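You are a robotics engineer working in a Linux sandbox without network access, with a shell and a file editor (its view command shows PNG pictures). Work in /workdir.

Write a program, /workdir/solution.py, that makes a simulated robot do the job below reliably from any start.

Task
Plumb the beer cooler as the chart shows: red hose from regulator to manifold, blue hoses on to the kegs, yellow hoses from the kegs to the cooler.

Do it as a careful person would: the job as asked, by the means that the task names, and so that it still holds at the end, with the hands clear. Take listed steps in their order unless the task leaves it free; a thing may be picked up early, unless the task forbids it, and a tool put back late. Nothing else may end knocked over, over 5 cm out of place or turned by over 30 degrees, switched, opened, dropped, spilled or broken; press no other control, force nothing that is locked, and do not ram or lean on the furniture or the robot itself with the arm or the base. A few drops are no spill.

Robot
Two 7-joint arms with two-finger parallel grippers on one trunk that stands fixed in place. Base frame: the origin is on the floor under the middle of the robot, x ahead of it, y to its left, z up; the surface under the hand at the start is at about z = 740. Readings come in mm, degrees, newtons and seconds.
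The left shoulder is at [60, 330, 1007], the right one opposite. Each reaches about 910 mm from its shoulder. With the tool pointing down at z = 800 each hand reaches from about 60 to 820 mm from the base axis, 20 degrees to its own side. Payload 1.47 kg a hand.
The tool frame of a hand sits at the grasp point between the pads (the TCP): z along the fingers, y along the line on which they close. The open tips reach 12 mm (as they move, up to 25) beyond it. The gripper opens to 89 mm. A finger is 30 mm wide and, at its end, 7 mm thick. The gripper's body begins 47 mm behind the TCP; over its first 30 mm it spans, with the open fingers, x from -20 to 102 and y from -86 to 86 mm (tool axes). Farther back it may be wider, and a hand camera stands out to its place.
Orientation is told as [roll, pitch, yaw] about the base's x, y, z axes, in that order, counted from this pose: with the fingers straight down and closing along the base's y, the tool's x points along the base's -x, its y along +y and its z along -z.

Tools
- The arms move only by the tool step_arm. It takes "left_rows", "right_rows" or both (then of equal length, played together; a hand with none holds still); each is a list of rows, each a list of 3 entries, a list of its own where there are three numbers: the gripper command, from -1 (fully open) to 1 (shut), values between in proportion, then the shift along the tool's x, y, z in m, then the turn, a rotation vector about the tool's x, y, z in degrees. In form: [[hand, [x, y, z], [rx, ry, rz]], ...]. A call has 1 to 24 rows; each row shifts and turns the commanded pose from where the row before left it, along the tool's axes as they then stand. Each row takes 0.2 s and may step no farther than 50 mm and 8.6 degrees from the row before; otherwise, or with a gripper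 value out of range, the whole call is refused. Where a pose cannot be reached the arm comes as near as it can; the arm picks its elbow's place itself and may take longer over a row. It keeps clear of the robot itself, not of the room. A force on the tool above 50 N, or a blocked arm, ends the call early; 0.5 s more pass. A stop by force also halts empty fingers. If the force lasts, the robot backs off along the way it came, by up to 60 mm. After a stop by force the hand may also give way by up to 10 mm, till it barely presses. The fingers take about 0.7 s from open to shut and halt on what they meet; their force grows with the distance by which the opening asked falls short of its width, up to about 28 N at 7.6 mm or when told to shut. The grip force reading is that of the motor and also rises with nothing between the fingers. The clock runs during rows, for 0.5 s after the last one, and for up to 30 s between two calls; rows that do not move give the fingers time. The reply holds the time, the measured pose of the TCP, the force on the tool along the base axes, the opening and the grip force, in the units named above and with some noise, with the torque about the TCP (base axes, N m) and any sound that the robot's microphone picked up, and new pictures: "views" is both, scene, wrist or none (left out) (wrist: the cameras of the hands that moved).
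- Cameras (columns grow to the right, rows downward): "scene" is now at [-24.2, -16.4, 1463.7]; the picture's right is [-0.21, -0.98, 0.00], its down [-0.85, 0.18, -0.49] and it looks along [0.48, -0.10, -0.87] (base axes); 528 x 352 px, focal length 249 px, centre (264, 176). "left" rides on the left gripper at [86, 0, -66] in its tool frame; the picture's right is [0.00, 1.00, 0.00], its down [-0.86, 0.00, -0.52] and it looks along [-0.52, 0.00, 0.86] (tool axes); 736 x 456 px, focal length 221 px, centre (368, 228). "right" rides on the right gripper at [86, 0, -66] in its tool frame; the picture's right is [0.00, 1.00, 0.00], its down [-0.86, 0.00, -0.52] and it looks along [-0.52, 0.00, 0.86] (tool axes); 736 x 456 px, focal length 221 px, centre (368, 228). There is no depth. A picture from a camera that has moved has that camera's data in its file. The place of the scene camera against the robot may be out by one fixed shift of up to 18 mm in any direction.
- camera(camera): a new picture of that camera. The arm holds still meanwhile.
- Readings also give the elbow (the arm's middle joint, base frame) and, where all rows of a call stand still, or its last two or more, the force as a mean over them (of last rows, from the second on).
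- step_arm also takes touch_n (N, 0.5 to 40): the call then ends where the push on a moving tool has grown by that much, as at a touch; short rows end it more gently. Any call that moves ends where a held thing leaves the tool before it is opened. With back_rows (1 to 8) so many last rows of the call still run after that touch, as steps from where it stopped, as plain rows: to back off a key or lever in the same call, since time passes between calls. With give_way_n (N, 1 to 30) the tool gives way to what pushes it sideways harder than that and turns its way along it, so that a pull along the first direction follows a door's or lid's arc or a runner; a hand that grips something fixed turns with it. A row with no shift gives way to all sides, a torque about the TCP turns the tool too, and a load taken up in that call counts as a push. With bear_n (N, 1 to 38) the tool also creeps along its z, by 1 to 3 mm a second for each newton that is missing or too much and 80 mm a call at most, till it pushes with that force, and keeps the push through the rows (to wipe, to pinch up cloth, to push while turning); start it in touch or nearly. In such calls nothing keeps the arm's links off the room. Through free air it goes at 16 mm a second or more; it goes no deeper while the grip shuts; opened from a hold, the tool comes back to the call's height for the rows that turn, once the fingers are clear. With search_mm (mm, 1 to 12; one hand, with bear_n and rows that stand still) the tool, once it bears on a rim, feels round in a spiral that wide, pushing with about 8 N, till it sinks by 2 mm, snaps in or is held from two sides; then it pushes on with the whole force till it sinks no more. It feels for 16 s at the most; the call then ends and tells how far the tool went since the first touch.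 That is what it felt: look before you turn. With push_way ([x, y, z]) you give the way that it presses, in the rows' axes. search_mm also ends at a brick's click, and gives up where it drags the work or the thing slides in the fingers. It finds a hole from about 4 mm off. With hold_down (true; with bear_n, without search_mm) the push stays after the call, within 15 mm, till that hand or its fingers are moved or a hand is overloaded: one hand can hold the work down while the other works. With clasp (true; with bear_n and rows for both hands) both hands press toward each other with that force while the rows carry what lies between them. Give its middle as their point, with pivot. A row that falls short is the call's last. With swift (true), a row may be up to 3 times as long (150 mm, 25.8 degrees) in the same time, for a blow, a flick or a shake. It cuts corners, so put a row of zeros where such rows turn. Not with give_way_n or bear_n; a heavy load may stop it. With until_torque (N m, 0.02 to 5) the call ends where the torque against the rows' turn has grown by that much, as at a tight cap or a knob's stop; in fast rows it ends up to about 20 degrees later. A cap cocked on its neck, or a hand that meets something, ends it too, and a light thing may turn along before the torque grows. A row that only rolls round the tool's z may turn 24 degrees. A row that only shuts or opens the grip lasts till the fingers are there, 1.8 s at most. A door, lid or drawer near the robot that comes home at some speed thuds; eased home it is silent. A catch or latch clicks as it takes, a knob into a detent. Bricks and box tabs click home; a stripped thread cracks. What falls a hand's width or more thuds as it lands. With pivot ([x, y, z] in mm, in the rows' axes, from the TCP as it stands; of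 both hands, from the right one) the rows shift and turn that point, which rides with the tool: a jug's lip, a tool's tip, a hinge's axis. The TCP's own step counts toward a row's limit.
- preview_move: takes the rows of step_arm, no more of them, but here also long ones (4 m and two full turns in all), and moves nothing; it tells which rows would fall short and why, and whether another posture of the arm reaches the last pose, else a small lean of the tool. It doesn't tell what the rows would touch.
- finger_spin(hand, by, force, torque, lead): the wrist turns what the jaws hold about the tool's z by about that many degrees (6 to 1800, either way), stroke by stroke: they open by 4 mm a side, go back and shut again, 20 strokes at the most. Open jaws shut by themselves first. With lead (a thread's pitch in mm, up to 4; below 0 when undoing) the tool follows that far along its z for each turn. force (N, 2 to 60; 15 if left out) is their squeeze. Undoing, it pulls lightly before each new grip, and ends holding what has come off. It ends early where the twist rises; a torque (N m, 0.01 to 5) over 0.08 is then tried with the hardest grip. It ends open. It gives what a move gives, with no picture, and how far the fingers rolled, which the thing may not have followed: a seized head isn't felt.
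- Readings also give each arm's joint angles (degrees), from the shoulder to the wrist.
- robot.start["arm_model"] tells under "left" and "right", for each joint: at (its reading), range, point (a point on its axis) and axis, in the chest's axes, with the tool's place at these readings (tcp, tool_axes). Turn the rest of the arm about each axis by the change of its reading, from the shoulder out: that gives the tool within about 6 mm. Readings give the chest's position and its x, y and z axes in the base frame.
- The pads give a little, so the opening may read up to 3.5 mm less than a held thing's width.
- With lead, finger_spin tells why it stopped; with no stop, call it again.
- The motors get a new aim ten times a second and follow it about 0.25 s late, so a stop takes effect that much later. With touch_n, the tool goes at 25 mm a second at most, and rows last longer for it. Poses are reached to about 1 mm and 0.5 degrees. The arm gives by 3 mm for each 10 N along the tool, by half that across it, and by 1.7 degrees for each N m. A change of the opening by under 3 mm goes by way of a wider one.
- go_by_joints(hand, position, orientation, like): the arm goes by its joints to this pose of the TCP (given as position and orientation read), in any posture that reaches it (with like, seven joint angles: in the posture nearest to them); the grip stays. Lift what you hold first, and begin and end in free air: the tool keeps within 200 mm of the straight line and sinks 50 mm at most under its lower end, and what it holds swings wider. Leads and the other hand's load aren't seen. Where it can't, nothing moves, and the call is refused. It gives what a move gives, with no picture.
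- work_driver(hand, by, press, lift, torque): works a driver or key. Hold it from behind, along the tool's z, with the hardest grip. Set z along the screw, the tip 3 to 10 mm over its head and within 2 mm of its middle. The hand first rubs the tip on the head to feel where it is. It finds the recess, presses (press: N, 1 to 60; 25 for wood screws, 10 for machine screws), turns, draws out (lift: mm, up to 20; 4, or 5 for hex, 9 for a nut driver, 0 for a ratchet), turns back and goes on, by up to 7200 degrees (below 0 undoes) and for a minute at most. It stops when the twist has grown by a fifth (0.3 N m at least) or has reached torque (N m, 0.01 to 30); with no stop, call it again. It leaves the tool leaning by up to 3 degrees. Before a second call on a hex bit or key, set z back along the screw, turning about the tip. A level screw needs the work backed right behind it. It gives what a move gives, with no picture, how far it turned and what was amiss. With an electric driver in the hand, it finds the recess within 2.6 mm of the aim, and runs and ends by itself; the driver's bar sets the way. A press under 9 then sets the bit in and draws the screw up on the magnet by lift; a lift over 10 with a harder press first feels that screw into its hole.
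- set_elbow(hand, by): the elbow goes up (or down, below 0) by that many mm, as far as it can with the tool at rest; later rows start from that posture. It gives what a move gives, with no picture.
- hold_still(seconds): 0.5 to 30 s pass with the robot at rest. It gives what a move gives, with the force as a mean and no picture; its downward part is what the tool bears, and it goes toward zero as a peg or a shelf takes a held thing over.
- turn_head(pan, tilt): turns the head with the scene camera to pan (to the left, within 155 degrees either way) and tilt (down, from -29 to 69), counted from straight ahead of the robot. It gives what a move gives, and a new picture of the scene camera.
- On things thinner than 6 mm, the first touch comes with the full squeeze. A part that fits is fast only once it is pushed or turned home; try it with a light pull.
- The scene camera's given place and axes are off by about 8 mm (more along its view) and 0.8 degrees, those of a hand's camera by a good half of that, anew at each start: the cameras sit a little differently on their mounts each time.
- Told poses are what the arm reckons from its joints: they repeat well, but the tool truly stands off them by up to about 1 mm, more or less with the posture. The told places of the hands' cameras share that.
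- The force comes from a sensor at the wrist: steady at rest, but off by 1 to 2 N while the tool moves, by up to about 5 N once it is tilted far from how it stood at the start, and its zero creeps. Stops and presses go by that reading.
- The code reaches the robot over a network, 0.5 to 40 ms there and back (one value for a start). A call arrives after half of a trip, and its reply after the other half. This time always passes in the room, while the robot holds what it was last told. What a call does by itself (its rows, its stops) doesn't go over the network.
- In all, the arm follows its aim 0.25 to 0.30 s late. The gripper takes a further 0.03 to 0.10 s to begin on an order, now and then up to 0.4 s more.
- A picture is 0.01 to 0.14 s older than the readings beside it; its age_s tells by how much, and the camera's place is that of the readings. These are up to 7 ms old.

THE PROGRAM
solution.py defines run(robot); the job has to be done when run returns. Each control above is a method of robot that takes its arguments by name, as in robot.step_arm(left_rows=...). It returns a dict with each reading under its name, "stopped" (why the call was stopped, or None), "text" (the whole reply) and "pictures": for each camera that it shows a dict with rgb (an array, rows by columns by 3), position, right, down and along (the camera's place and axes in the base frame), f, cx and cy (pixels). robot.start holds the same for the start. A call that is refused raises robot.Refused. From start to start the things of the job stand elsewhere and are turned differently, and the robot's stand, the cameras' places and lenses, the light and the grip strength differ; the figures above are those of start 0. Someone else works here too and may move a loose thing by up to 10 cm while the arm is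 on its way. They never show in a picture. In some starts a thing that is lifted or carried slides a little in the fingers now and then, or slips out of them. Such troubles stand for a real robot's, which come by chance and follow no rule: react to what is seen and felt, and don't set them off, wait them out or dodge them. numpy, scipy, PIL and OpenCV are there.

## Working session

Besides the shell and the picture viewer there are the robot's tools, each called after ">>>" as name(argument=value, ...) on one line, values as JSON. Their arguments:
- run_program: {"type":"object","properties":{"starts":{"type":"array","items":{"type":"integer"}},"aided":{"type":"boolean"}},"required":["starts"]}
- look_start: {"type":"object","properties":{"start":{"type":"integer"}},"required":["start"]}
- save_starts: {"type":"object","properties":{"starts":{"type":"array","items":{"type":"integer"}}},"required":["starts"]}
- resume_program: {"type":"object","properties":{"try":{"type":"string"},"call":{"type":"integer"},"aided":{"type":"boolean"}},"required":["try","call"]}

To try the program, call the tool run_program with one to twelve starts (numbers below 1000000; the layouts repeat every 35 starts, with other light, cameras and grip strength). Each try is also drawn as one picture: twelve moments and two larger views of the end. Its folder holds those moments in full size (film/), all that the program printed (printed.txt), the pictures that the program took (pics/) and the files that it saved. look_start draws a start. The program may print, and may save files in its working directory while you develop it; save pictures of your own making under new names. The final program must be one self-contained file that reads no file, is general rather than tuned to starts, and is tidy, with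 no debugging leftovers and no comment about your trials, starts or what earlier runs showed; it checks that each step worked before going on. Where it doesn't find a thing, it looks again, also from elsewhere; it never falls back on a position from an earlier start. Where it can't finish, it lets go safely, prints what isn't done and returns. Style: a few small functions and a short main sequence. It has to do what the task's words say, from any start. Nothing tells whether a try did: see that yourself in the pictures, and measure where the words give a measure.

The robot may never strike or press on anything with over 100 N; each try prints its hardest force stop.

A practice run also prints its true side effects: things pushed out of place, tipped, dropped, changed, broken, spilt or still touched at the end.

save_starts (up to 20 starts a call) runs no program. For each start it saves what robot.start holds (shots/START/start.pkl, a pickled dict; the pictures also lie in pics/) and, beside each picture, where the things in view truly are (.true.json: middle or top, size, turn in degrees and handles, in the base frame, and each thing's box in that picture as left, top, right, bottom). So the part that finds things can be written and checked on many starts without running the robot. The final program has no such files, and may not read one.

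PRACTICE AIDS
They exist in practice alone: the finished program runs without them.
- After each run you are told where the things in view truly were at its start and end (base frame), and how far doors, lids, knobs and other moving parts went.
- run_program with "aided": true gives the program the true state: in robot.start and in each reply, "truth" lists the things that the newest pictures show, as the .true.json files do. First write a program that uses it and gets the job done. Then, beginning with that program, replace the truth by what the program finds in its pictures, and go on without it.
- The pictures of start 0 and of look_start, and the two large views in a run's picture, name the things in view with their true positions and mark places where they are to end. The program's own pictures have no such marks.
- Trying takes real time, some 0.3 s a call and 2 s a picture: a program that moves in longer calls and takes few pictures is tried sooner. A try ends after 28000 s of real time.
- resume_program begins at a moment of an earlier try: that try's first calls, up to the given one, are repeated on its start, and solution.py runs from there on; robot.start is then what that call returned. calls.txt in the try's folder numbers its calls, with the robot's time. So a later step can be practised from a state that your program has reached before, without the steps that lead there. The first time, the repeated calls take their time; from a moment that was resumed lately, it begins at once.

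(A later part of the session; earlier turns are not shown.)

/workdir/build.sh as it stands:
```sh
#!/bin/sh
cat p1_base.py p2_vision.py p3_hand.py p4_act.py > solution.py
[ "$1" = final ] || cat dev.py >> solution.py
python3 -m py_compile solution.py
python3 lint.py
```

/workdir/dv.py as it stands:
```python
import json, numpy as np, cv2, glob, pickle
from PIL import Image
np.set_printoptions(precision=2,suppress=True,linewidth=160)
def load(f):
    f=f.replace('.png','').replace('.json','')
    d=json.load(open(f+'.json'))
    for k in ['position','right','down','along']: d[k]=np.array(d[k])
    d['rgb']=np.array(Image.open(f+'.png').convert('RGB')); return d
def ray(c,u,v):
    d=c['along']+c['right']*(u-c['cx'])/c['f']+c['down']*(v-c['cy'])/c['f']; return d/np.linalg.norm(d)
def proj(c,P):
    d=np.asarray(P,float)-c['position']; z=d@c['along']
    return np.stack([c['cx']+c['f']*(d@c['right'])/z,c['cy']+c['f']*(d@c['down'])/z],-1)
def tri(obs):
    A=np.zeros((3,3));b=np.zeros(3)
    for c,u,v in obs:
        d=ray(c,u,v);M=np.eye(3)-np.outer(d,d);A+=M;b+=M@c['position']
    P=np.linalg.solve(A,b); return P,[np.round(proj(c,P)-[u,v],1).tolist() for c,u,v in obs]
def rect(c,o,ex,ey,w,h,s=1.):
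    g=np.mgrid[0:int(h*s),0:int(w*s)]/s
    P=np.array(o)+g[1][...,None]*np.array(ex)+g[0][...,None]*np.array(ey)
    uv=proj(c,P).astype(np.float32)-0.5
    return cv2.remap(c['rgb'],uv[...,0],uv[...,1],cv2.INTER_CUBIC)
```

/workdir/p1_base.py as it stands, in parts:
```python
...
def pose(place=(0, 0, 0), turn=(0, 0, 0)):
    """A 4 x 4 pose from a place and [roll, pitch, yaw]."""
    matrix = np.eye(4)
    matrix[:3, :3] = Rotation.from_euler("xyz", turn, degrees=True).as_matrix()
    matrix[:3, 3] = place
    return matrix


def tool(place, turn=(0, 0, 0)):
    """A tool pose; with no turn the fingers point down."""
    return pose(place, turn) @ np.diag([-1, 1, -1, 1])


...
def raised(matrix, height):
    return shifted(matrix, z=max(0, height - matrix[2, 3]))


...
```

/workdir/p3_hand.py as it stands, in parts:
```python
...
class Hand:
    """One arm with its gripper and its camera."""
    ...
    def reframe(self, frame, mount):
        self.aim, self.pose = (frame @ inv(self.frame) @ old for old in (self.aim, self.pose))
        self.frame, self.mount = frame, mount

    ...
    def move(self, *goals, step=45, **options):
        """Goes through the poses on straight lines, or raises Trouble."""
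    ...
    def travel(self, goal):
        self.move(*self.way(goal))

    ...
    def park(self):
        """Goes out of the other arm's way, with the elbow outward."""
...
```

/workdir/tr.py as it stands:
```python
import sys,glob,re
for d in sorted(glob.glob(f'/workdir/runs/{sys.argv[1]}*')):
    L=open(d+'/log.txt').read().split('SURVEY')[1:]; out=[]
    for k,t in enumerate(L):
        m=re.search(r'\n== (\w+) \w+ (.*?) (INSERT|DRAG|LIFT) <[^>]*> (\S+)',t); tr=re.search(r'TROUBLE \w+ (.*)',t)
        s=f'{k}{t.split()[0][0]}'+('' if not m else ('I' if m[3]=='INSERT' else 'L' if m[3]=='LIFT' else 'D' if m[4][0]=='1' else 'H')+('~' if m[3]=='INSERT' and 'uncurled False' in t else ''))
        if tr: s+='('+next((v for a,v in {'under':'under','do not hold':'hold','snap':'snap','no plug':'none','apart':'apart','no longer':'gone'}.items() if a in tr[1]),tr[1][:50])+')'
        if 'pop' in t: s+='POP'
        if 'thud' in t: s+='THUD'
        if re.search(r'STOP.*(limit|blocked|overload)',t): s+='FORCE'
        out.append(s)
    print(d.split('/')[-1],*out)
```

```bash
cd /workdir && cat dev.py && cat story3.py && cat t_plan.py && ls runs | tail -30
```

```text
# ================= dev wrapper (not in the final file)
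import pickle as _pk, time as _tm, traceback as _tb
np.set_printoptions(precision=2, suppress=True, linewidth=200)
_LOG = open('log.txt', 'w'); _S = {'n': 0, 't': 0, 'truth': None, 'k': 0}
def _f(x):
    if isinstance(x, np.ndarray) and x.shape == (4, 4) and np.allclose(x[3], [0, 0, 0, 1]):
        m = x @ np.diag([-1, 1, -1, 1]) if x[2, 2] < 0 else x
        return '<%.1f %.1f %.1f|%.1f %.1f %.1f>' % (*x[:3, 3], *Rotation.from_matrix(m[:3, :3]).as_euler('xyz', degrees=True))
    if isinstance(x, np.ndarray): return str(x.round(2).tolist()) if x.size <= 40 else 'array%s' % (x.shape,)
    if isinstance(x, (list, tuple, set)): return '[' + ' '.join(_f(i) for i in x) + ']'
    if isinstance(x, Hand): return x.side
    if isinstance(x, Camera): return 'V%s' % x.picture.get('n')
    if isinstance(x, dict): return 'pic' if 'rgb' in x else '{' + ' '.join(f'{k}:{_f(v)}' for k, v in x.items()) + '}'
    if isinstance(x, (float, np.floating)): return '%.2f' % x
    return str(x)
def note(*a): print(' '.join(_f(x) for x in a), file=_LOG, flush=True)
class _Robot:
    def __init__(s, r): s.r = r; s.start = r.start; s.Refused = r.Refused
    def __getattr__(s, name):
        def call(**k):
            _S['n'] += 1
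            try: r = getattr(s.r, name)(**k)
            except s.r.Refused as e: note('   #%d' % _S['n'], name, 'REFUSED', e); raise
            side = k.get('hand') or ('left' if 'left_rows' in k else 'right'); rows = k.get(side + '_rows', [])
            for p in (r.get('pictures') or {}).values(): p['n'] = _S['n']; p['gap'] = r.get(side + '_finger_gap'); p['truth'] = r.get('truth')
            if r.get('pictures'): _S['truth'] = r.get('truth')
            _S['t'] = r.get('time', _S['t'])
            if name == 'preview_move': note('   #%d' % _S['n'], 'preview', side, r['text'][:230])
            elif side + '_position' in r:
                note('   #%d' % _S['n'], 't%.0f' % _S['t'], side[0].upper(), name if name != 'step_arm' else len(rows), *[f'{a}' for a in k if a in ('touch_n', 'bear_n', 'search_mm', 'views')],
                     _S.get('frame', np.eye(4)) @ tool(r[side + '_position'], r[side + '_orientation']), 'F', np.array(r[side + '_wrist_force']), 'gap', str(r[side + '_finger_gap']),
                     'J', np.array(r[side + '_joint angles'])[[0, 2, 6]].astype(int), *(['HEARD', r['heard']] if r.get('heard') else []), *(['STOP', r['stopped'][:110]] if r.get('stopped') else []),
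                     *[v for a, v in r.items() if a.startswith('the ')], *(['SHORT'] if 'short' in r['text'] else []))
            return r
        return call
def _trace(name):
    g = globals()[name]
    def w(*a, **k):
        t = _tm.process_time()
        if name == 'carry_out': note('==', a[1], a[0].colour, a[3].job.socket, {plug_in: 'INSERT', lay_aside: 'DRAG', draw_out: 'LIFT'}[a[2]], *a[3][1:], 'uncurled', uncurled(a[3].job), a[4][-1])
        if name == 'lay_down': note('lay_down')
        try: r = g(*a, **k)
        except Trouble as e:
            if name == 'plug_in': note('!! TROUBLE', e)
            raise
        if name == 'fit_rig':
            _pk.dump((a, r), open('cal.pkl', 'wb'))
            if r is not None: _S['frame'] = r[0]; note('rig', inv(r[0]), r[1])
        elif name == 'find_plugs':
            note('SURVEY', a[1], a[0])
            tr = {tuple(t['centre']) for v in a[0] for t in v.picture['truth'] or [] if t['name'] == a[1] + ' hose plug'}
            T = transform(_S['frame'], np.array(list(tr)).reshape(-1, 3))
            for p in r: note(' plug', a[1], p, 'mis', misfit(a[0], a[1], [p])[0], *(['err', transform(p, (2, 0, 0)) - T[norm(T - transform(p, (2, 0, 0)), axis=1).argmin()]] if tr else []))
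            for q in T:
                if all(norm(q - place_of(p)) > 8 for p in r + a[3]): note(' MISSED', q)
        elif name == 'plan': note(name, 'cpu %.1f' % (_tm.process_time() - t))
        return r
    globals()[name] = w
for _n in 'fit_rig find_plugs plan carry_out'.split():
    if _n in globals(): _trace(_n)
_look = Hand.look; _VIEWS = []
def _look2(s):
    v = _look(s); _VIEWS.append(dict({k: x for k, x in v.picture.items() if k != 'rgb'}, side=s.side, frame=s.frame, mount=s.mount)); return v
Hand.look = _look2
_run = run
def run(robot):
    try: _run(_Robot(robot))
    except Exception: note(_tb.format_exc()); print(_tb.format_exc()[-600:])
    _pk.dump(_VIEWS, open('views.pkl', 'wb'))
# story3.py RUN:k,k,k RUN:k-k ...
from story import *
ims=[]; sel=[]
for a in sys.argv[1:]:
    run,ks=a.split(':'); run=run.replace('_','_start')
    for k in ks.split(','):
        k=[int(x) for x in k.split('-')]; sel+=[(run,i) for i in range(k[0],k[-1]+1)]
s=.42 if len(sel)>20 else .5 if len(sel)>12 else .6 if len(sel)>6 else .8
PP={}
for run,k in sel:
    P=PP.get(run) or PP.setdefault(run,pics(run)); t=open(f'runs/{run}/log.txt').read().split('SURVEY')[1:][k]
    ns=[int(n) for n in re.findall(r'V(\d+)',t.split('\n')[0])]
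    y1=140 if 'yellow' in t[:10] else 450
    im=top(view(P[ns[int(os.environ.get('V',0))]]),y1=y1,y0=y1-640,x1=70,s=s).copy(); px=lambda x,y:(int((y1-y)*s),int((70-x)*s))
    m=re.search(r'\n== (\w+) \w+ (.*?) (INSERT|DRAG|LIFT) <(\S+) (\S+).*<(\S+) (\S+)',t); lab=f'{run[9:]} {k}'
    if m: cv2.circle(im,px(float(m[4]),float(m[5])),int(20*s),(0,255,0),1); cv2.circle(im,px(float(m[6]),float(m[7])),int(10*s),(255,0,255),1); lab+=f' {m[1][0]} {m[3]}'
    cv2.putText(im,lab,(2,12),0,.42,(255,0,255),1); m=re.search(r'TROUBLE \w+ (.*)',t)
    if m: cv2.putText(im,m[1][:40],(2,im.shape[0]-5),0,.42,(255,255,0),1)
    ims.append(im)
mont(ims,'v/m.png',{.42:6,.5:5,.6:4,.8:3}[s])
from off import *
from multiprocessing import Pool
cv2.setNumThreads(1)
exec(open('p3_hand.py').read()+open('p4_act.py').read())
V=len(sys.argv)>2 and sys.argv[2].isdigit() and len(sys.argv)==3
def note(*a):
    if V: print(*[place_of(x) if isinstance(x,np.ndarray) and x.shape==(4,4) else x for x in a])
from story import top
class R:
    start=pickle.load(open('shots/0/start.pkl','rb'))
    def preview_move(s,**k): return {'text':''}
Hand.park=lambda s:None
def one(a):
    run,k,col,ps,T,pairs=a; vs=[view(p) for p in ps]; t=time.time()
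    hands=[Hand(R(),s) for s in ('left','right')]
    for h in hands: h.aim=tool((290,480*h.sign,1030),(0,0,180)); h.last_joint=20; h.reframe(ps[0]['frame'],np.eye(4))
    L=open(f'runs/{run}/log.txt').read().split('SURVEY')[:k+1]
    sc=Scene(vs,col,{m[1] for t_ in L if 'HEARD snap' in t_ and (m:=re.search(r'\n== \w+ \w+ (.*?) INSERT',t_))})
    s=.55; y1=120 if col=='yellow' else 440; im=top(vs[0],y1=y1,y0=y1-600,x0=-360,x1=80,s=s).copy(); px=lambda p:(int((y1-p[1])*s),int((80-p[0])*s))
    try:
        h,act,g,way=plan(hands,sc,choices(sc,[],int(os.environ.get("F",0)),(999,0,0))); spot=None if act is plug_in else way[-1]; lab=f'{h.side[0]} {act.__name__} {g.opening} {[int(near(sc.other_than(j[0].path),j[0].path,13).sum()) for j in sc.jobs(0,(999,0,0)) if len(j)>1]}'
        cv2.polylines(im,[np.array([px(p) for p in g.job.path])],False,(255,255,255),1)
        for at,c in ((g.target@g.hold,(0,255,0)),(spot,(255,0,255))):
            if at is not None: cv2.circle(im,px(place_of(at)),6,c,1); cv2.line(im,px(place_of(at)),px(transform(at,(50,0,0))),c,1)
    except Trouble as e: lab=str(e)
    cv2.putText(im,f'{run[9:]} {k} {lab} {time.time()-t:.0f}s',(2,12),0,.42,(255,0,255),1)
    print(run[9:],k,lab,end=' | ',flush=True)
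    return im,'draw_out' not in lab
S=list(surveys([os.path.basename(d) for d in sorted(glob.glob('runs/'+sys.argv[1]+('' if sys.argv[2:] else '*')))]))
if sys.argv[2:]: S=[x for x in S if str(x[1]) in sys.argv[2:]]
else: S=[x for x,y in zip(S,[None]+S) if (y is None or x[4].shape!=y[4].shape or norm(x[4].sum(0)-y[4].sum(0))>6) and (x[4][:,2]<40).sum() in (2,4)]
Rs=Pool(2).map(one,S,1); print(len(Rs)); mont([im for im,plain in Rs if not plain or sys.argv[2:]][:30],'v/m.png',5 if len(Rs)>4 else len(Rs))
012_start14
012_start19
012_start24
012_start28
012_start34
013_start1
013_start12
013_start14
013_start19
013_start2
013_start24
013_start28
013_start34
014_start1
014_start10
014_start19
014_start2
014_start24
014_start27
014_start28
014_start34
015_start1
015_start10
015_start19
015_start2
015_start24
015_start27
015_start28
015_start34
016_start10
```

```bash
cd /workdir && ./build.sh && python3 tr.py 015 && cat off.py && cat story.py
```

```text
015_start1 0y 1bL 2bL 3r(none) 4r(none) 5r(none) 6r(none) 7r(none) 8r(none) 9r(none) 10r(none) 11r(none) 12rD(under) 13rI~(under) 14rI 15rI~ 16r 17bI 18bI(the arm fell short) 19bI 20bH 21bI~ 22bH 23bI~ 24b 25yH 26yI~(under) 27yI~ 28yI 29yI 30yI 31y 32r 33b 34y
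015_start10 0yL 1y 2b 3r 4rI 5rI~ 6r 7bI 8bITHUD 9b(none) 10b(none) 11b(none) 12b(none) 13b(none) 14b(none) 15b(none) 16b(none)
015_start19 0yL 1yL 2b 3r 4rI 5rI 6r 7bI 8bI 9bI 10bI 11b 12yH 13yH 14yH 15yH 16yI(gone) 17yD(under) 18yH 19yH(under) 20yH 21yH 22yD 23yI~(under) 24yI~ 25y(apart) 26yH 27y(apart) 28yH 29yI 30yH 31yH 32yH 33yH 34y(none) 35y(none) 36y(none) 37y(none) 38y(none) 39y(none)
015_start2 0y 1b 2rL 3r 4rH 5rI~ 6rI 7r 8bI 9b(apart) 10b(apart) 11bI 12bI 13bI 14b 15yH 16yI~ 17yH 18yI 19yI 20yI 21y 22r 23b 24y
015_start24 0yL 1y 2bL 3bL 4r 5rI~ 6rH 7rI~ 8r 9bH 10bI 11bH 12bI 13bH 14bH 15bI(under) 16bI 17bI 18b 19yH 20yI 21yI 22y(none) 23yHPOPTHUDFORCE 24yH 25yI 26yH 27yI 28yI 29y 30r 31b 32y
015_start27 0y 1b 2r 3rH 4rH 5rH 6rH 7rI 8rI 9r 10bI 11bI 12bI 13bI 14b 15yH 16yI~ 17yI 18yI 19yI 20y 21r 22b 23y
015_start28 0yL 1y(none) 2y(none) 3y(none) 4b 5r 6rI~ 7rH 8rI 9r 10bI~(under) 11bI(under) 12bI 13bI~ 14bI 15bI 16b 17yH 18yI~ 19y(apart) 20y(apart) 21yH 22yH 23yI 24y(none) 25y(none) 26y(none) 27y(none) 28y(none) 29y(none) 30y(none) 31yI(under)
015_start34 0yL 1y(none) 2y(none) 3y(none) 4b 5r 6rI 7rI 8r 9bI(snap) 10bI~ 11bH(stopped in row 2 (left hand): the force on the too) 12bH(under) 13bH(under) 14bH 15bI 16bI 17bH 18bH 19bH 20b(none) 21b(none) 22b(none) 23b(none) 24b(none) 25b(none) 26b(none) 27b(none)
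import sys,time,pickle,json,glob,os
from PIL import Image
from mont import mont
exec(open('/workdir/p1_base.py').read()+open('/workdir/p2_vision.py').read())
np.set_printoptions(precision=2,suppress=True,linewidth=170)
def pics(run):
    out=pickle.load(open(f'runs/{run}/views.pkl','rb'))
    files=sorted(glob.glob(f'runs/{run}/pics/*.json')); files=[f for f in files if 'true' not in f]
    pos={f:json.load(open(f))['position'] for f in files}; files.sort(key=lambda f:int(os.path.basename(f).split('_')[0]))
    res={}; i=3
    for p in out:
        for j in range(i,len(files)):
            if norm(np.array(pos[files[j]])-p['position'])<.11: res[p['n']]=dict(p,file=files[j][:-4]+'png'); i=j+1; break
    return res
def view(p,frame=None,mount=None):
    p=dict(p,rgb=np.array(Image.open(p['file']).convert('RGB')))
    return View(p,p['frame'] if frame is None else frame,p['mount'] if mount is None else mount,p['gap'])
if __name__=='__main__':
    P=pics(sys.argv[1]); mont([P[int(n)]['file'] for n in sys.argv[2:]],'v/m.png')
import re
def surveys(runs):
    for run in runs:
        P=pics(run); last=None
        for k,t in enumerate(open(f'runs/{run}/log.txt').read().split('SURVEY')[1:]):
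            col=t.split()[0]; ps=[P[int(n)] for n in re.findall(r'V(\d+)',t.split('\n')[0])]
            T=[];pairs=set()
            for p in ps:
                cur=[]
                for x in p['truth'] or []:
                    if x['name']==col+' hose plug':
                        c=transform(p['frame'],x['centre']); i=next((i for i,q in enumerate(T) if norm(q-c)<6),None)
                        if i is None: T.append(c); i=len(T)-1
                        cur.append(i)
                if len(cur)==len(sockets_of(col)): pairs={frozenset(cur[i:i+2]) for i in range(0,len(cur),2)}
            key=np.array(T).sum(0); rep=rep+1 if last is not None and norm(key-last)<6 else 0; last=key
            if rep<2 and len(T)<=len(sockets_of(col)): yield run,k,col,ps,np.array(T).reshape(-1,3),pairs
from off import *
import re
def top(v,x0=-400,x1=100,y0=-560,y1=520,s=.5,z=5):
    g=np.mgrid[x1:x0:-1/s,y1:y0:-1/s]; pts=np.stack([g[0],g[1],0*g[0]+z],-1)
    return cv2.remap(v.picture['rgb'],v.pixels(pts).astype(np.float32),None,cv2.INTER_LINEAR)
if __name__=='__main__':
    run=sys.argv[1]; P=pics(run); L=open(f'runs/{run}/log.txt').read().split('SURVEY')[1:]
    sel=[int(a) for a in sys.argv[2:]] or range(len(L)); ims=[]; s=.55 if len(sel)>9 else .75 if len(sel)>4 else 1.1
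    for k in sel:
        t=L[k]; ns=[int(n) for n in re.findall(r'V(\d+)',t.split('\n')[0])]
        if not sys.argv[2:] and k and '\n==' not in L[k-1] and '\n==' not in t and t.split()[0]==L[k-1].split()[0]: continue
        y1=80 if 'yellow' in t[:10] else 440
        im=top(view(P[ns[0]]),y1=y1,y0=y1-660,s=s).copy(); px=lambda x,y:(int((y1-y)*s),int((100-x)*s))
        m=re.search(r'\n== (\w+) \w+ (.*?) (INSERT|DRAG|LIFT) <(\S+) (\S+)',t); lab=f'{k} #{ns[0]}'
        if m: cv2.circle(im,px(float(m[4]),float(m[5])),int(20*s),(0,255,0),1); lab+=f' {m[1][0]} {m[2]} {m[3]}'
        cv2.putText(im,lab,(2,12),0,.42,(255,0,255),1); m=re.search(r'TROUBLE \w+ (.*)',t)
        if m: cv2.putText(im,m[1][:40],(2,im.shape[0]-5),0,.42,(255,255,0),1)
        ims.append(im)
    mont(ims,'v/m.png',4 if s<.6 else 3 if s<1 else 2)
```

```bash
cd /workdir && python3 story3.py 015_19:0,1,12-33 
```

```text
(no output)
```

View /workdir/v/m.png

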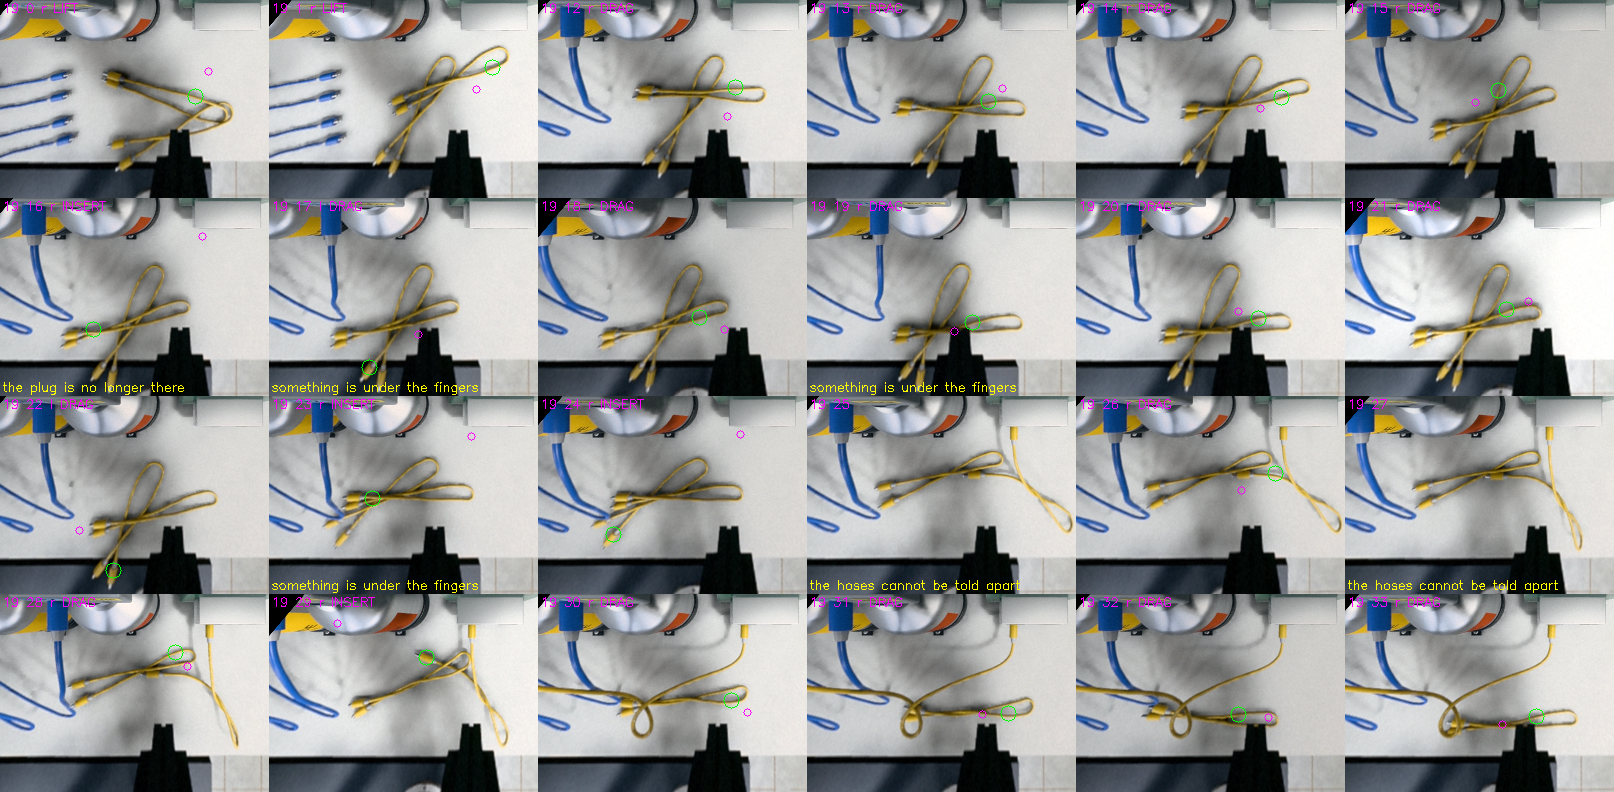

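```bash
cd /workdir && python3 story3.py 015_10:4,7-9 015_34:0,1,9-12,14-20 015_28:0,1,17,18,21,23,24
```

```text
(no output)
```

View /workdir/v/m.png

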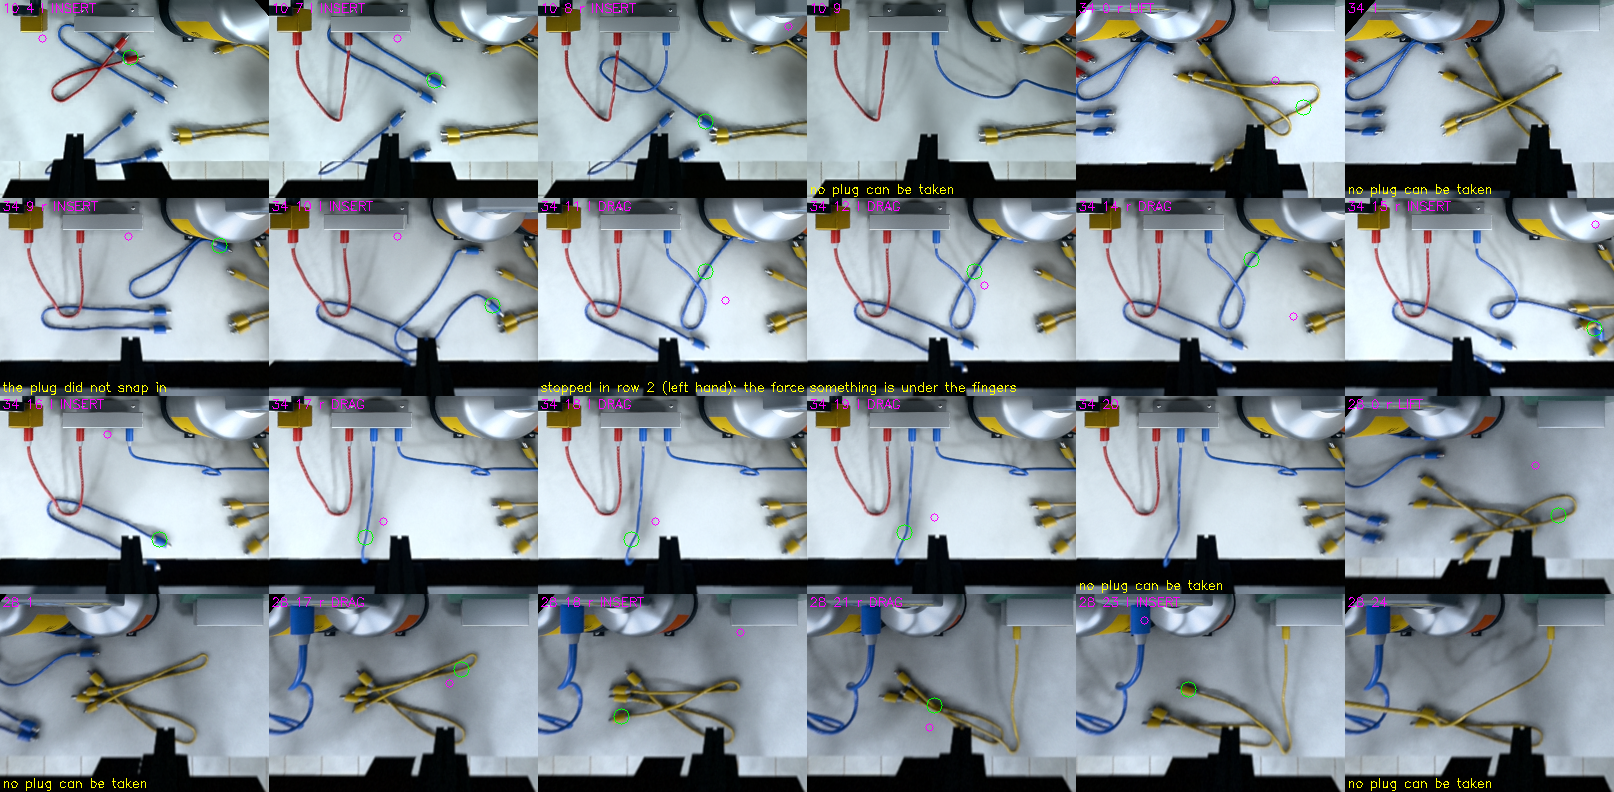

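```bash
cd /workdir && ls runs/016_start10 && cat kin.py && python3 -c "
import pickle
s=pickle.load(open('shots/0/start.pkl','rb'))
for side in ('left','right'):
    m=s['arm_model'][side]
    for j in m['joints']: print(j)
" && cut -c1-150 runs/016_start10/log.txt | head -40; ls *.py
```

```text
calls.txt
film
film.png
log.txt
pics
printed.txt
solution.py
from dv import *
from lib0 import rpy
from scipy.spatial.transform import Rotation as Rot
from scipy.optimize import least_squares
st=pickle.load(open('shots/0/start.pkl','rb'))
def fk(side,q):
    m=st['arm_model'][side]; R=np.eye(3); t=np.zeros(3); pts=[]; ax=[]
    for i in range(7):
        p=np.array(m['point'][i]); a=np.array(m['axis'][i]); pts.append(R@p+t); ax.append(R@a)
        Ri=Rot.from_rotvec(a*np.radians(q[i]-m['at'][i])).as_matrix(); t=R@(p-Ri@p)+t; R=R@Ri
    o=np.array([0,0,1007])
    return R@m['tcp']+t+o,R@np.array(m['tool_axes']).T,np.array(pts)+o,np.array(ax)
def ik(side,p,R,q):
    lo,hi=np.array(st['arm_model'][side]['range']).T; q0=np.array(q,float)
    def f(q):
        P,Q,_,_=fk(side,q); return np.r_[P-p,np.degrees(Rot.from_matrix(Q@R.T).as_rotvec())*3,(q-q0)*.03]
    r=least_squares(f,np.clip(q0,lo+.1,hi-.1),bounds=(lo,hi),max_nfev=30); return r.x,np.abs(r.fun[:6]).max()
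if __name__=='__main__':
  for pitch in (0,-15):
    for x in (220,350,480,580):
        row=[]
        for y in (-130,0,130,260,400):
            q,e=ik('left',[x,y,770],rpy(0,pitch,0),[70,-30,-45,135,-25,65,-135])
            for yaw in range(0,-181,-10):
                q2,e=ik('left',[x,y,770],rpy(0,pitch,yaw),q)
                if e>1 or np.abs(q2-q).max()>40: break
                q=q2
            row.append((yaw+10,fk('left',q)[2][3].round().astype(int).tolist()))
        print(pitch,x,row)
cal0.py
cal1.py
dev.py
dv.py
exp.py
kin.py
lay.py
lib0.py
lib1.py
lint.py
mont.py
off.py
p1_base.py
p2_vision.py
p3_hand.py
p4_act.py
seg.py
solution.py
story.py
story2.py
story3.py
t_cal.py
t_cloud.py
t_det.py
t_fit.py
t_j1.py
t_pair.py
t_plan.py
t_tint.py
t_unt.py
t_vis.py
tr.py
und.py
wire.pyTraceback (most recent call last):
  File "<string>", line 6, in <module>
    for j in m['joints']: print(j)
             ~^^^^^^^^^^
KeyError: 'joints'
```

```bash
cd /workdir && python3 -c "
import pickle
s=pickle.load(open('shots/0/start.pkl','rb'))
for side in ('left','right'):
    m=s['arm_model'][side]
    print(m['range'],m['at'])
" ; sed -n '/^def run(robot):/,$p' runs/016_start10/solution.py | awk '/dev wrapper/{exit} {print}' | tail -40; tail -32 runs/016_start10/solution.py | cut -c1-220
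```

```text
[[-175.0, 175.0], [-116.0, 118.0], [-175.0, 175.0], [-3.0, 181.0], [-175.0, 175.0], [-95.0, 178.0], [-175.0, 175.0]] [80.12, -49.1, -43.92, 125.5, -31.89, 93.57, -134.33]
[[-175.0, 175.0], [-116.0, 118.0], [-175.0, 175.0], [-3.0, 181.0], [-175.0, 175.0], [-95.0, 178.0], [-175.0, 175.0]] [52.87, -9.71, -23.4, 115.1, -4.01, 73.93, -149.07]
def run(robot):
    h=Hand(robot,'left'); r=Hand(robot,'right'); r.park(); out=open('log.txt','w'); last={}
    rd=h.read
    def read(x): last.update(x); rd(x)
    h.read=read
    for like in ([52,-79,-42,136,-46,112,22],[10,-50,-15,136,-15,100,0],[-18,-45,0,136,0,100,-20]):
        print(like,file=out)
        for seq in ([(530,310,995,0,180),(405,360,995,15,180),(405,120,995,15,180),(540,50,995,0,180)],
                    [(270,-55,840,0,83),(270,-75,790,0,83),(385,-146,980,0,180),(440,-146,980,0,180)],
                    [(400,110,840,0,122),(400,110,790,0,122),(480,350,930,0,180),(520,350,850,0,180)],
                    [(500,110,840,0,111),(500,110,790,0,111),(480,0,960,0,30),(520,-50,980,0,0)],
                    [(300,150,840,0,-100),(300,150,790,0,-100),(480,0,960,0,180),(560,-20,980,0,180)]):
            try:
                h.park(); h.read(robot.go_by_joints(hand='left',position=[290,480,1030],orientation=[0,0,180],like=like)); row=[]
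                for i,(x,y,z,p,w) in enumerate(seq):
                    (h.move if i else h.move)(*([tool((x,y,1000),(0,p,w))] if not i else []),tool((x,y,z),(0,p,w))); j=np.array(last['left_joint angles']).astype(int); row.append(j[[0,1,2,6]].tolist())
                h.move(raised(h.aim,1030))
            except Exception as e: row.append(str(e)[:60]); h.move(raised(h.aim,1030))
            print('  ',*row,file=out,flush=True)

    def park(self):
        """Goes out of the other arm's way, with the elbow outward."""
        place, turn = [290, 480 * self.sign, 1030], [0, 0, 180]
        if apart(self.pose, self.frame @ tool(place)) > 10:
            self.move(raised(self.aim, SAFE_HEIGHT))
            with suppress(Trouble):
                self.travel(self.frame @ tool(place, turn))
            with suppress(self.robot.Refused):
                self.read(self.robot.go_by_joints(hand=self.side, position=place, orientation=turn,
                                                  like=[54, -79, -43, 136, -46, 112, 24]))
        self.opening = 0

def run(robot):
    h=Hand(robot,'left'); r=Hand(robot,'right'); r.park(); out=open('log.txt','w'); last={}
    rd=h.read
    def read(x): last.update(x); rd(x)
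    h.read=read
    for like in ([52,-79,-42,136,-46,112,22],[10,-50,-15,136,-15,100,0],[-18,-45,0,136,0,100,-20]):
        print(like,file=out)
        for seq in ([(530,310,995,0,180),(405,360,995,15,180),(405,120,995,15,180),(540,50,995,0,180)],
                    [(270,-55,840,0,83),(270,-75,790,0,83),(385,-146,980,0,180),(440,-146,980,0,180)],
                    [(400,110,840,0,122),(400,110,790,0,122),(480,350,930,0,180),(520,350,850,0,180)],
                    [(500,110,840,0,111),(500,110,790,0,111),(480,0,960,0,30),(520,-50,980,0,0)],
                    [(300,150,840,0,-100),(300,150,790,0,-100),(480,0,960,0,180),(560,-20,980,0,180)]):
            try:
                h.park(); h.read(robot.go_by_joints(hand='left',position=[290,480,1030],orientation=[0,0,180],like=like)); row=[]
                for i,(x,y,z,p,w) in enumerate(seq):
                    (h.move if i else h.move)(*([tool((x,y,1000),(0,p,w))] if not i else []),tool((x,y,z),(0,p,w))); j=np.array(last['left_joint angles']).astype(int); row.append(j[[0,1,2,6]].tolist())
                h.move(raised(h.aim,1030))
            except Exception as e: row.append(str(e)[:60]); h.move(raised(h.aim,1030))
            print('  ',*row,file=out,flush=True)
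```

```bash
cd /workdir && cat > x_post.py <<'EOF'

def run(robot):
    h=Hand(robot,'left'); r=Hand(robot,'right'); r.park(); out=open('log.txt','w'); last={}
    rd=h.read
    def read(x): last.update(x); rd(x)
    h.read=read; h.park(); h.reframe(pose((0,0,-740)),np.eye(4))
    for like in ([52,-79,-42,136,-46,112,22],[-128,79,138,136,-46,112,22],[16,-52,-33,140,-26,87,-4],[-9,-43,-17,141,-12,81,-20]):
        print(like,file=out)
        for seq in ([(530,310,995,0,180),(405,360,995,15,180),(405,120,995,15,180),(540,50,995,0,180)],
                    [(270,-55,840,0,83),(270,-75,790,0,83),(385,-146,980,0,180),(440,-146,980,0,180)],
                    [(400,110,840,0,122),(400,110,790,0,122),(480,350,930,0,180),(520,350,850,0,180)],
                    [(500,110,840,0,111),(500,110,790,0,111),(480,0,960,0,30),(520,-50,980,0,0)],
                    [(300,150,840,0,-100),(300,150,790,0,-100),(480,0,960,0,180),(560,-20,980,0,180)]):
            row=[]
            try:
                h.read(robot.go_by_joints(hand='left',position=[290,480,1030],orientation=[0,0,180],like=like)); row.append(int(last['left_joint angles'][0]))
                for i,(x,y,z,p,w) in enumerate(seq):
                    (h.move if i else h.travel)(tool((x,y,z-740),(0,p,w))); j=np.array(last['left_joint angles']).astype(int); row.append(j[[0,1,2,6]].tolist())
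                row.append(np.array(last['left_elbow']).astype(int))
                h.move(raised(h.aim,290))
            except Exception as e: row+=[str(e)[:60],np.array(last['left_joint angles']).astype(int)]
            with suppress(Trouble): h.travel(tool((290,480,290),(0,0,180)))
            print('  ',*row,file=out,flush=True)
EOF
cat p1_base.py p2_vision.py p3_hand.py x_post.py > solution.py
```

```text
(no output)
```

>>> run_program(starts=[10], aided=true)

```text
start 10: the program ran to its end; ended at 320 s after 150 calls; force stops 0; side effects: none; picture: runs/017_start10/film.png
truly, at the start (base frame, mm): red hose middle [487.0, 248.0, 748.0]; red hose plug middle [533.0, 137.0, 755.0], turned -91.0 degrees; red hose plug middle [569.0, 162.0, 749.0], turned 172.0 degrees; blue hose middle [537.0, 201.0, 744.0]; blue hose plug middle [440.0, 75.0, 748.0], turned 29.0 degrees; blue hose plug middle [477.0, 54.0, 748.0], turned 0.0 degrees; blue hose middle [274.0, 246.0, 730.0]; blue hose plug middle [308.0, 90.0, 748.0], turned -160.0 degrees; blue hose plug middle [360.0, 118.0, 748.0], turned -150.0 degrees; yellow hose middle [527.0, -213.0, 745.0]; yellow hose plug middle [553.0, -81.0, 748.0], turned 119.0 degrees; yellow hose plug middle [593.0, -69.0, 748.0], turned 92.0 degrees; yellow hose middle [439.0, -238.0, 744.0]; yellow hose plug middle [441.0, -80.0, 748.0], turned 18.0 degrees; yellow hose plug middle [482.0, -86.0, 748.0], turned 109.0 degrees
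truly, at the end (base frame, mm): red hose middle [487.0, 248.0, 748.0]; red hose plug middle [533.0, 137.0, 755.0], turned -91.0 degrees; red hose plug middle [569.0, 162.0, 749.0], turned 172.0 degrees; blue hose middle [537.0, 201.0, 744.0]; blue hose plug middle [440.0, 75.0, 748.0], turned 29.0 degrees; blue hose plug middle [477.0, 54.0, 748.0], turned 0.0 degrees; blue hose middle [274.0, 246.0, 730.0]; blue hose plug middle [308.0, 90.0, 748.0], turned -160.0 degrees; blue hose plug middle [360.0, 118.0, 748.0], turned -150.0 degrees; yellow hose middle [527.0, -213.0, 745.0]; yellow hose plug middle [553.0, -81.0, 748.0], turned 119.0 degrees; yellow hose plug middle [593.0, -69.0, 748.0], turned 92.0 degrees; yellow hose middle [439.0, -238.0, 744.0]; yellow hose plug middle [441.0, -80.0, 748.0], turned 18.0 degrees; yellow hose plug middle [482.0, -86.0, 748.0], turned 109.0 degrees
```

```bash
cd /workdir && ./build.sh; cat runs/017_start10/log.txt
```

```text
[52, -79, -42, 136, -46, 112, 22]
   52 [103, -47, -77, 36] [65, -68, -49, 40] [94, -37, -49, 66] [157, -31, -111, 49] [ 235  349 1247]
   52 [169, -17, -106, -18] [175, -38, -110, 0] the arm fell short [175 -57 -89  99 -58  84  67]
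   52 [124, -41, -88, 12] [132, -41, -99, 15] [83, -39, -75, 28] [102, -39, -98, 31] [ 152  506 1228]
   52 [136, -56, -96, -2] [139, -58, -102, 0] [155, -58, -84, -75] [171, -61, -88, -108] [ 321  317 1146]
   52 [52, -21, -17, 123] [53, -10, -18, 122] [54, 13, -18, 34] [49, 29, -20, 29] [ 193  199 1238]
[-128, 79, 138, 136, -46, 112, 22]
   -127 [-75, 47, 102, 37] [-114, 69, 130, 40] [-83, 38, 129, 67] [-22, 31, 69, 49] [ 235  350 1247]
   -127 [-9, 16, 71, -18] [6, 26, 56, -8] [23, 25, 40, 66] [23, 32, 40, 63] [ 224  223 1230]
   -127 [-55, 42, 91, 13] [-48, 43, 80, 16] [-96, 40, 104, 30] [-77, 40, 82, 32] [ 153  511 1224]
   -127 [-43, 57, 84, -1] [-40, 59, 77, 0] [-24, 59, 95, -75] [-8, 61, 91, -109] [ 321  318 1146]
   -127 [-114, 24, 148, 130] [-110, 12, 143, 128] [-105, -15, 139, 30] [-118, -32, 142, 24] [ 180  178 1232]
[16, -52, -33, 140, -26, 87, -4]
   14 [31, 0, -28, 3] [23, -41, -25, 12] [35, -22, 0, 41] [33, 15, -4, 29] [ 170  261 1275]
   13 [59, 5, 1, -35] [62, 14, 0, -34] [65, 20, -11, 52] [62, 28, -14, 46] [ 156  174 1241]
   14 [48, 0, -14, -25] [47, 7, -14, -28] [31, -8, -33, 1] [30, 9, -33, -7] [ 151  308 1289]
   14 [50, 15, -24, -49] [48, 21, -22, -51] [45, 12, -8, -113] [45, 25, -7, -142] [ 184  212 1251]
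   14 [5, -24, 34, 101] [1, -13, 38, 104] [4, 15, 37, 45] [11, 31, 33, 45] [ 241  265 1234]
[-9, -43, -17, 141, -12, 81, -20]
   -9 [3, 0, 0, 2] [0, -37, -5, -3] [8, -25, 24, 30] [7, 17, 26, 35] [ 189  288 1272]
   -9 [33, 6, 27, -32] [36, 16, 25, -25] [44, 20, 13, 59] [42, 27, 12, 54] [ 187  199 1241]
   -9 [21, 0, 11, -24] [21, 7, 11, -23] [2, -7, -4, -2] [2, 7, -4, -3] [ 152  330 1290]
   -9 [21, 14, 5, -41] [21, 20, 5, -40] [19, 13, 20, -108] [20, 26, 24, -133] [ 214  247 1248]
   -9 [-19, -37, 59, 85] [-27, -26, 72, 84] [-88, -23, 117, 22] [-109, -38, 126, 18] [ 167  150 1219]
```

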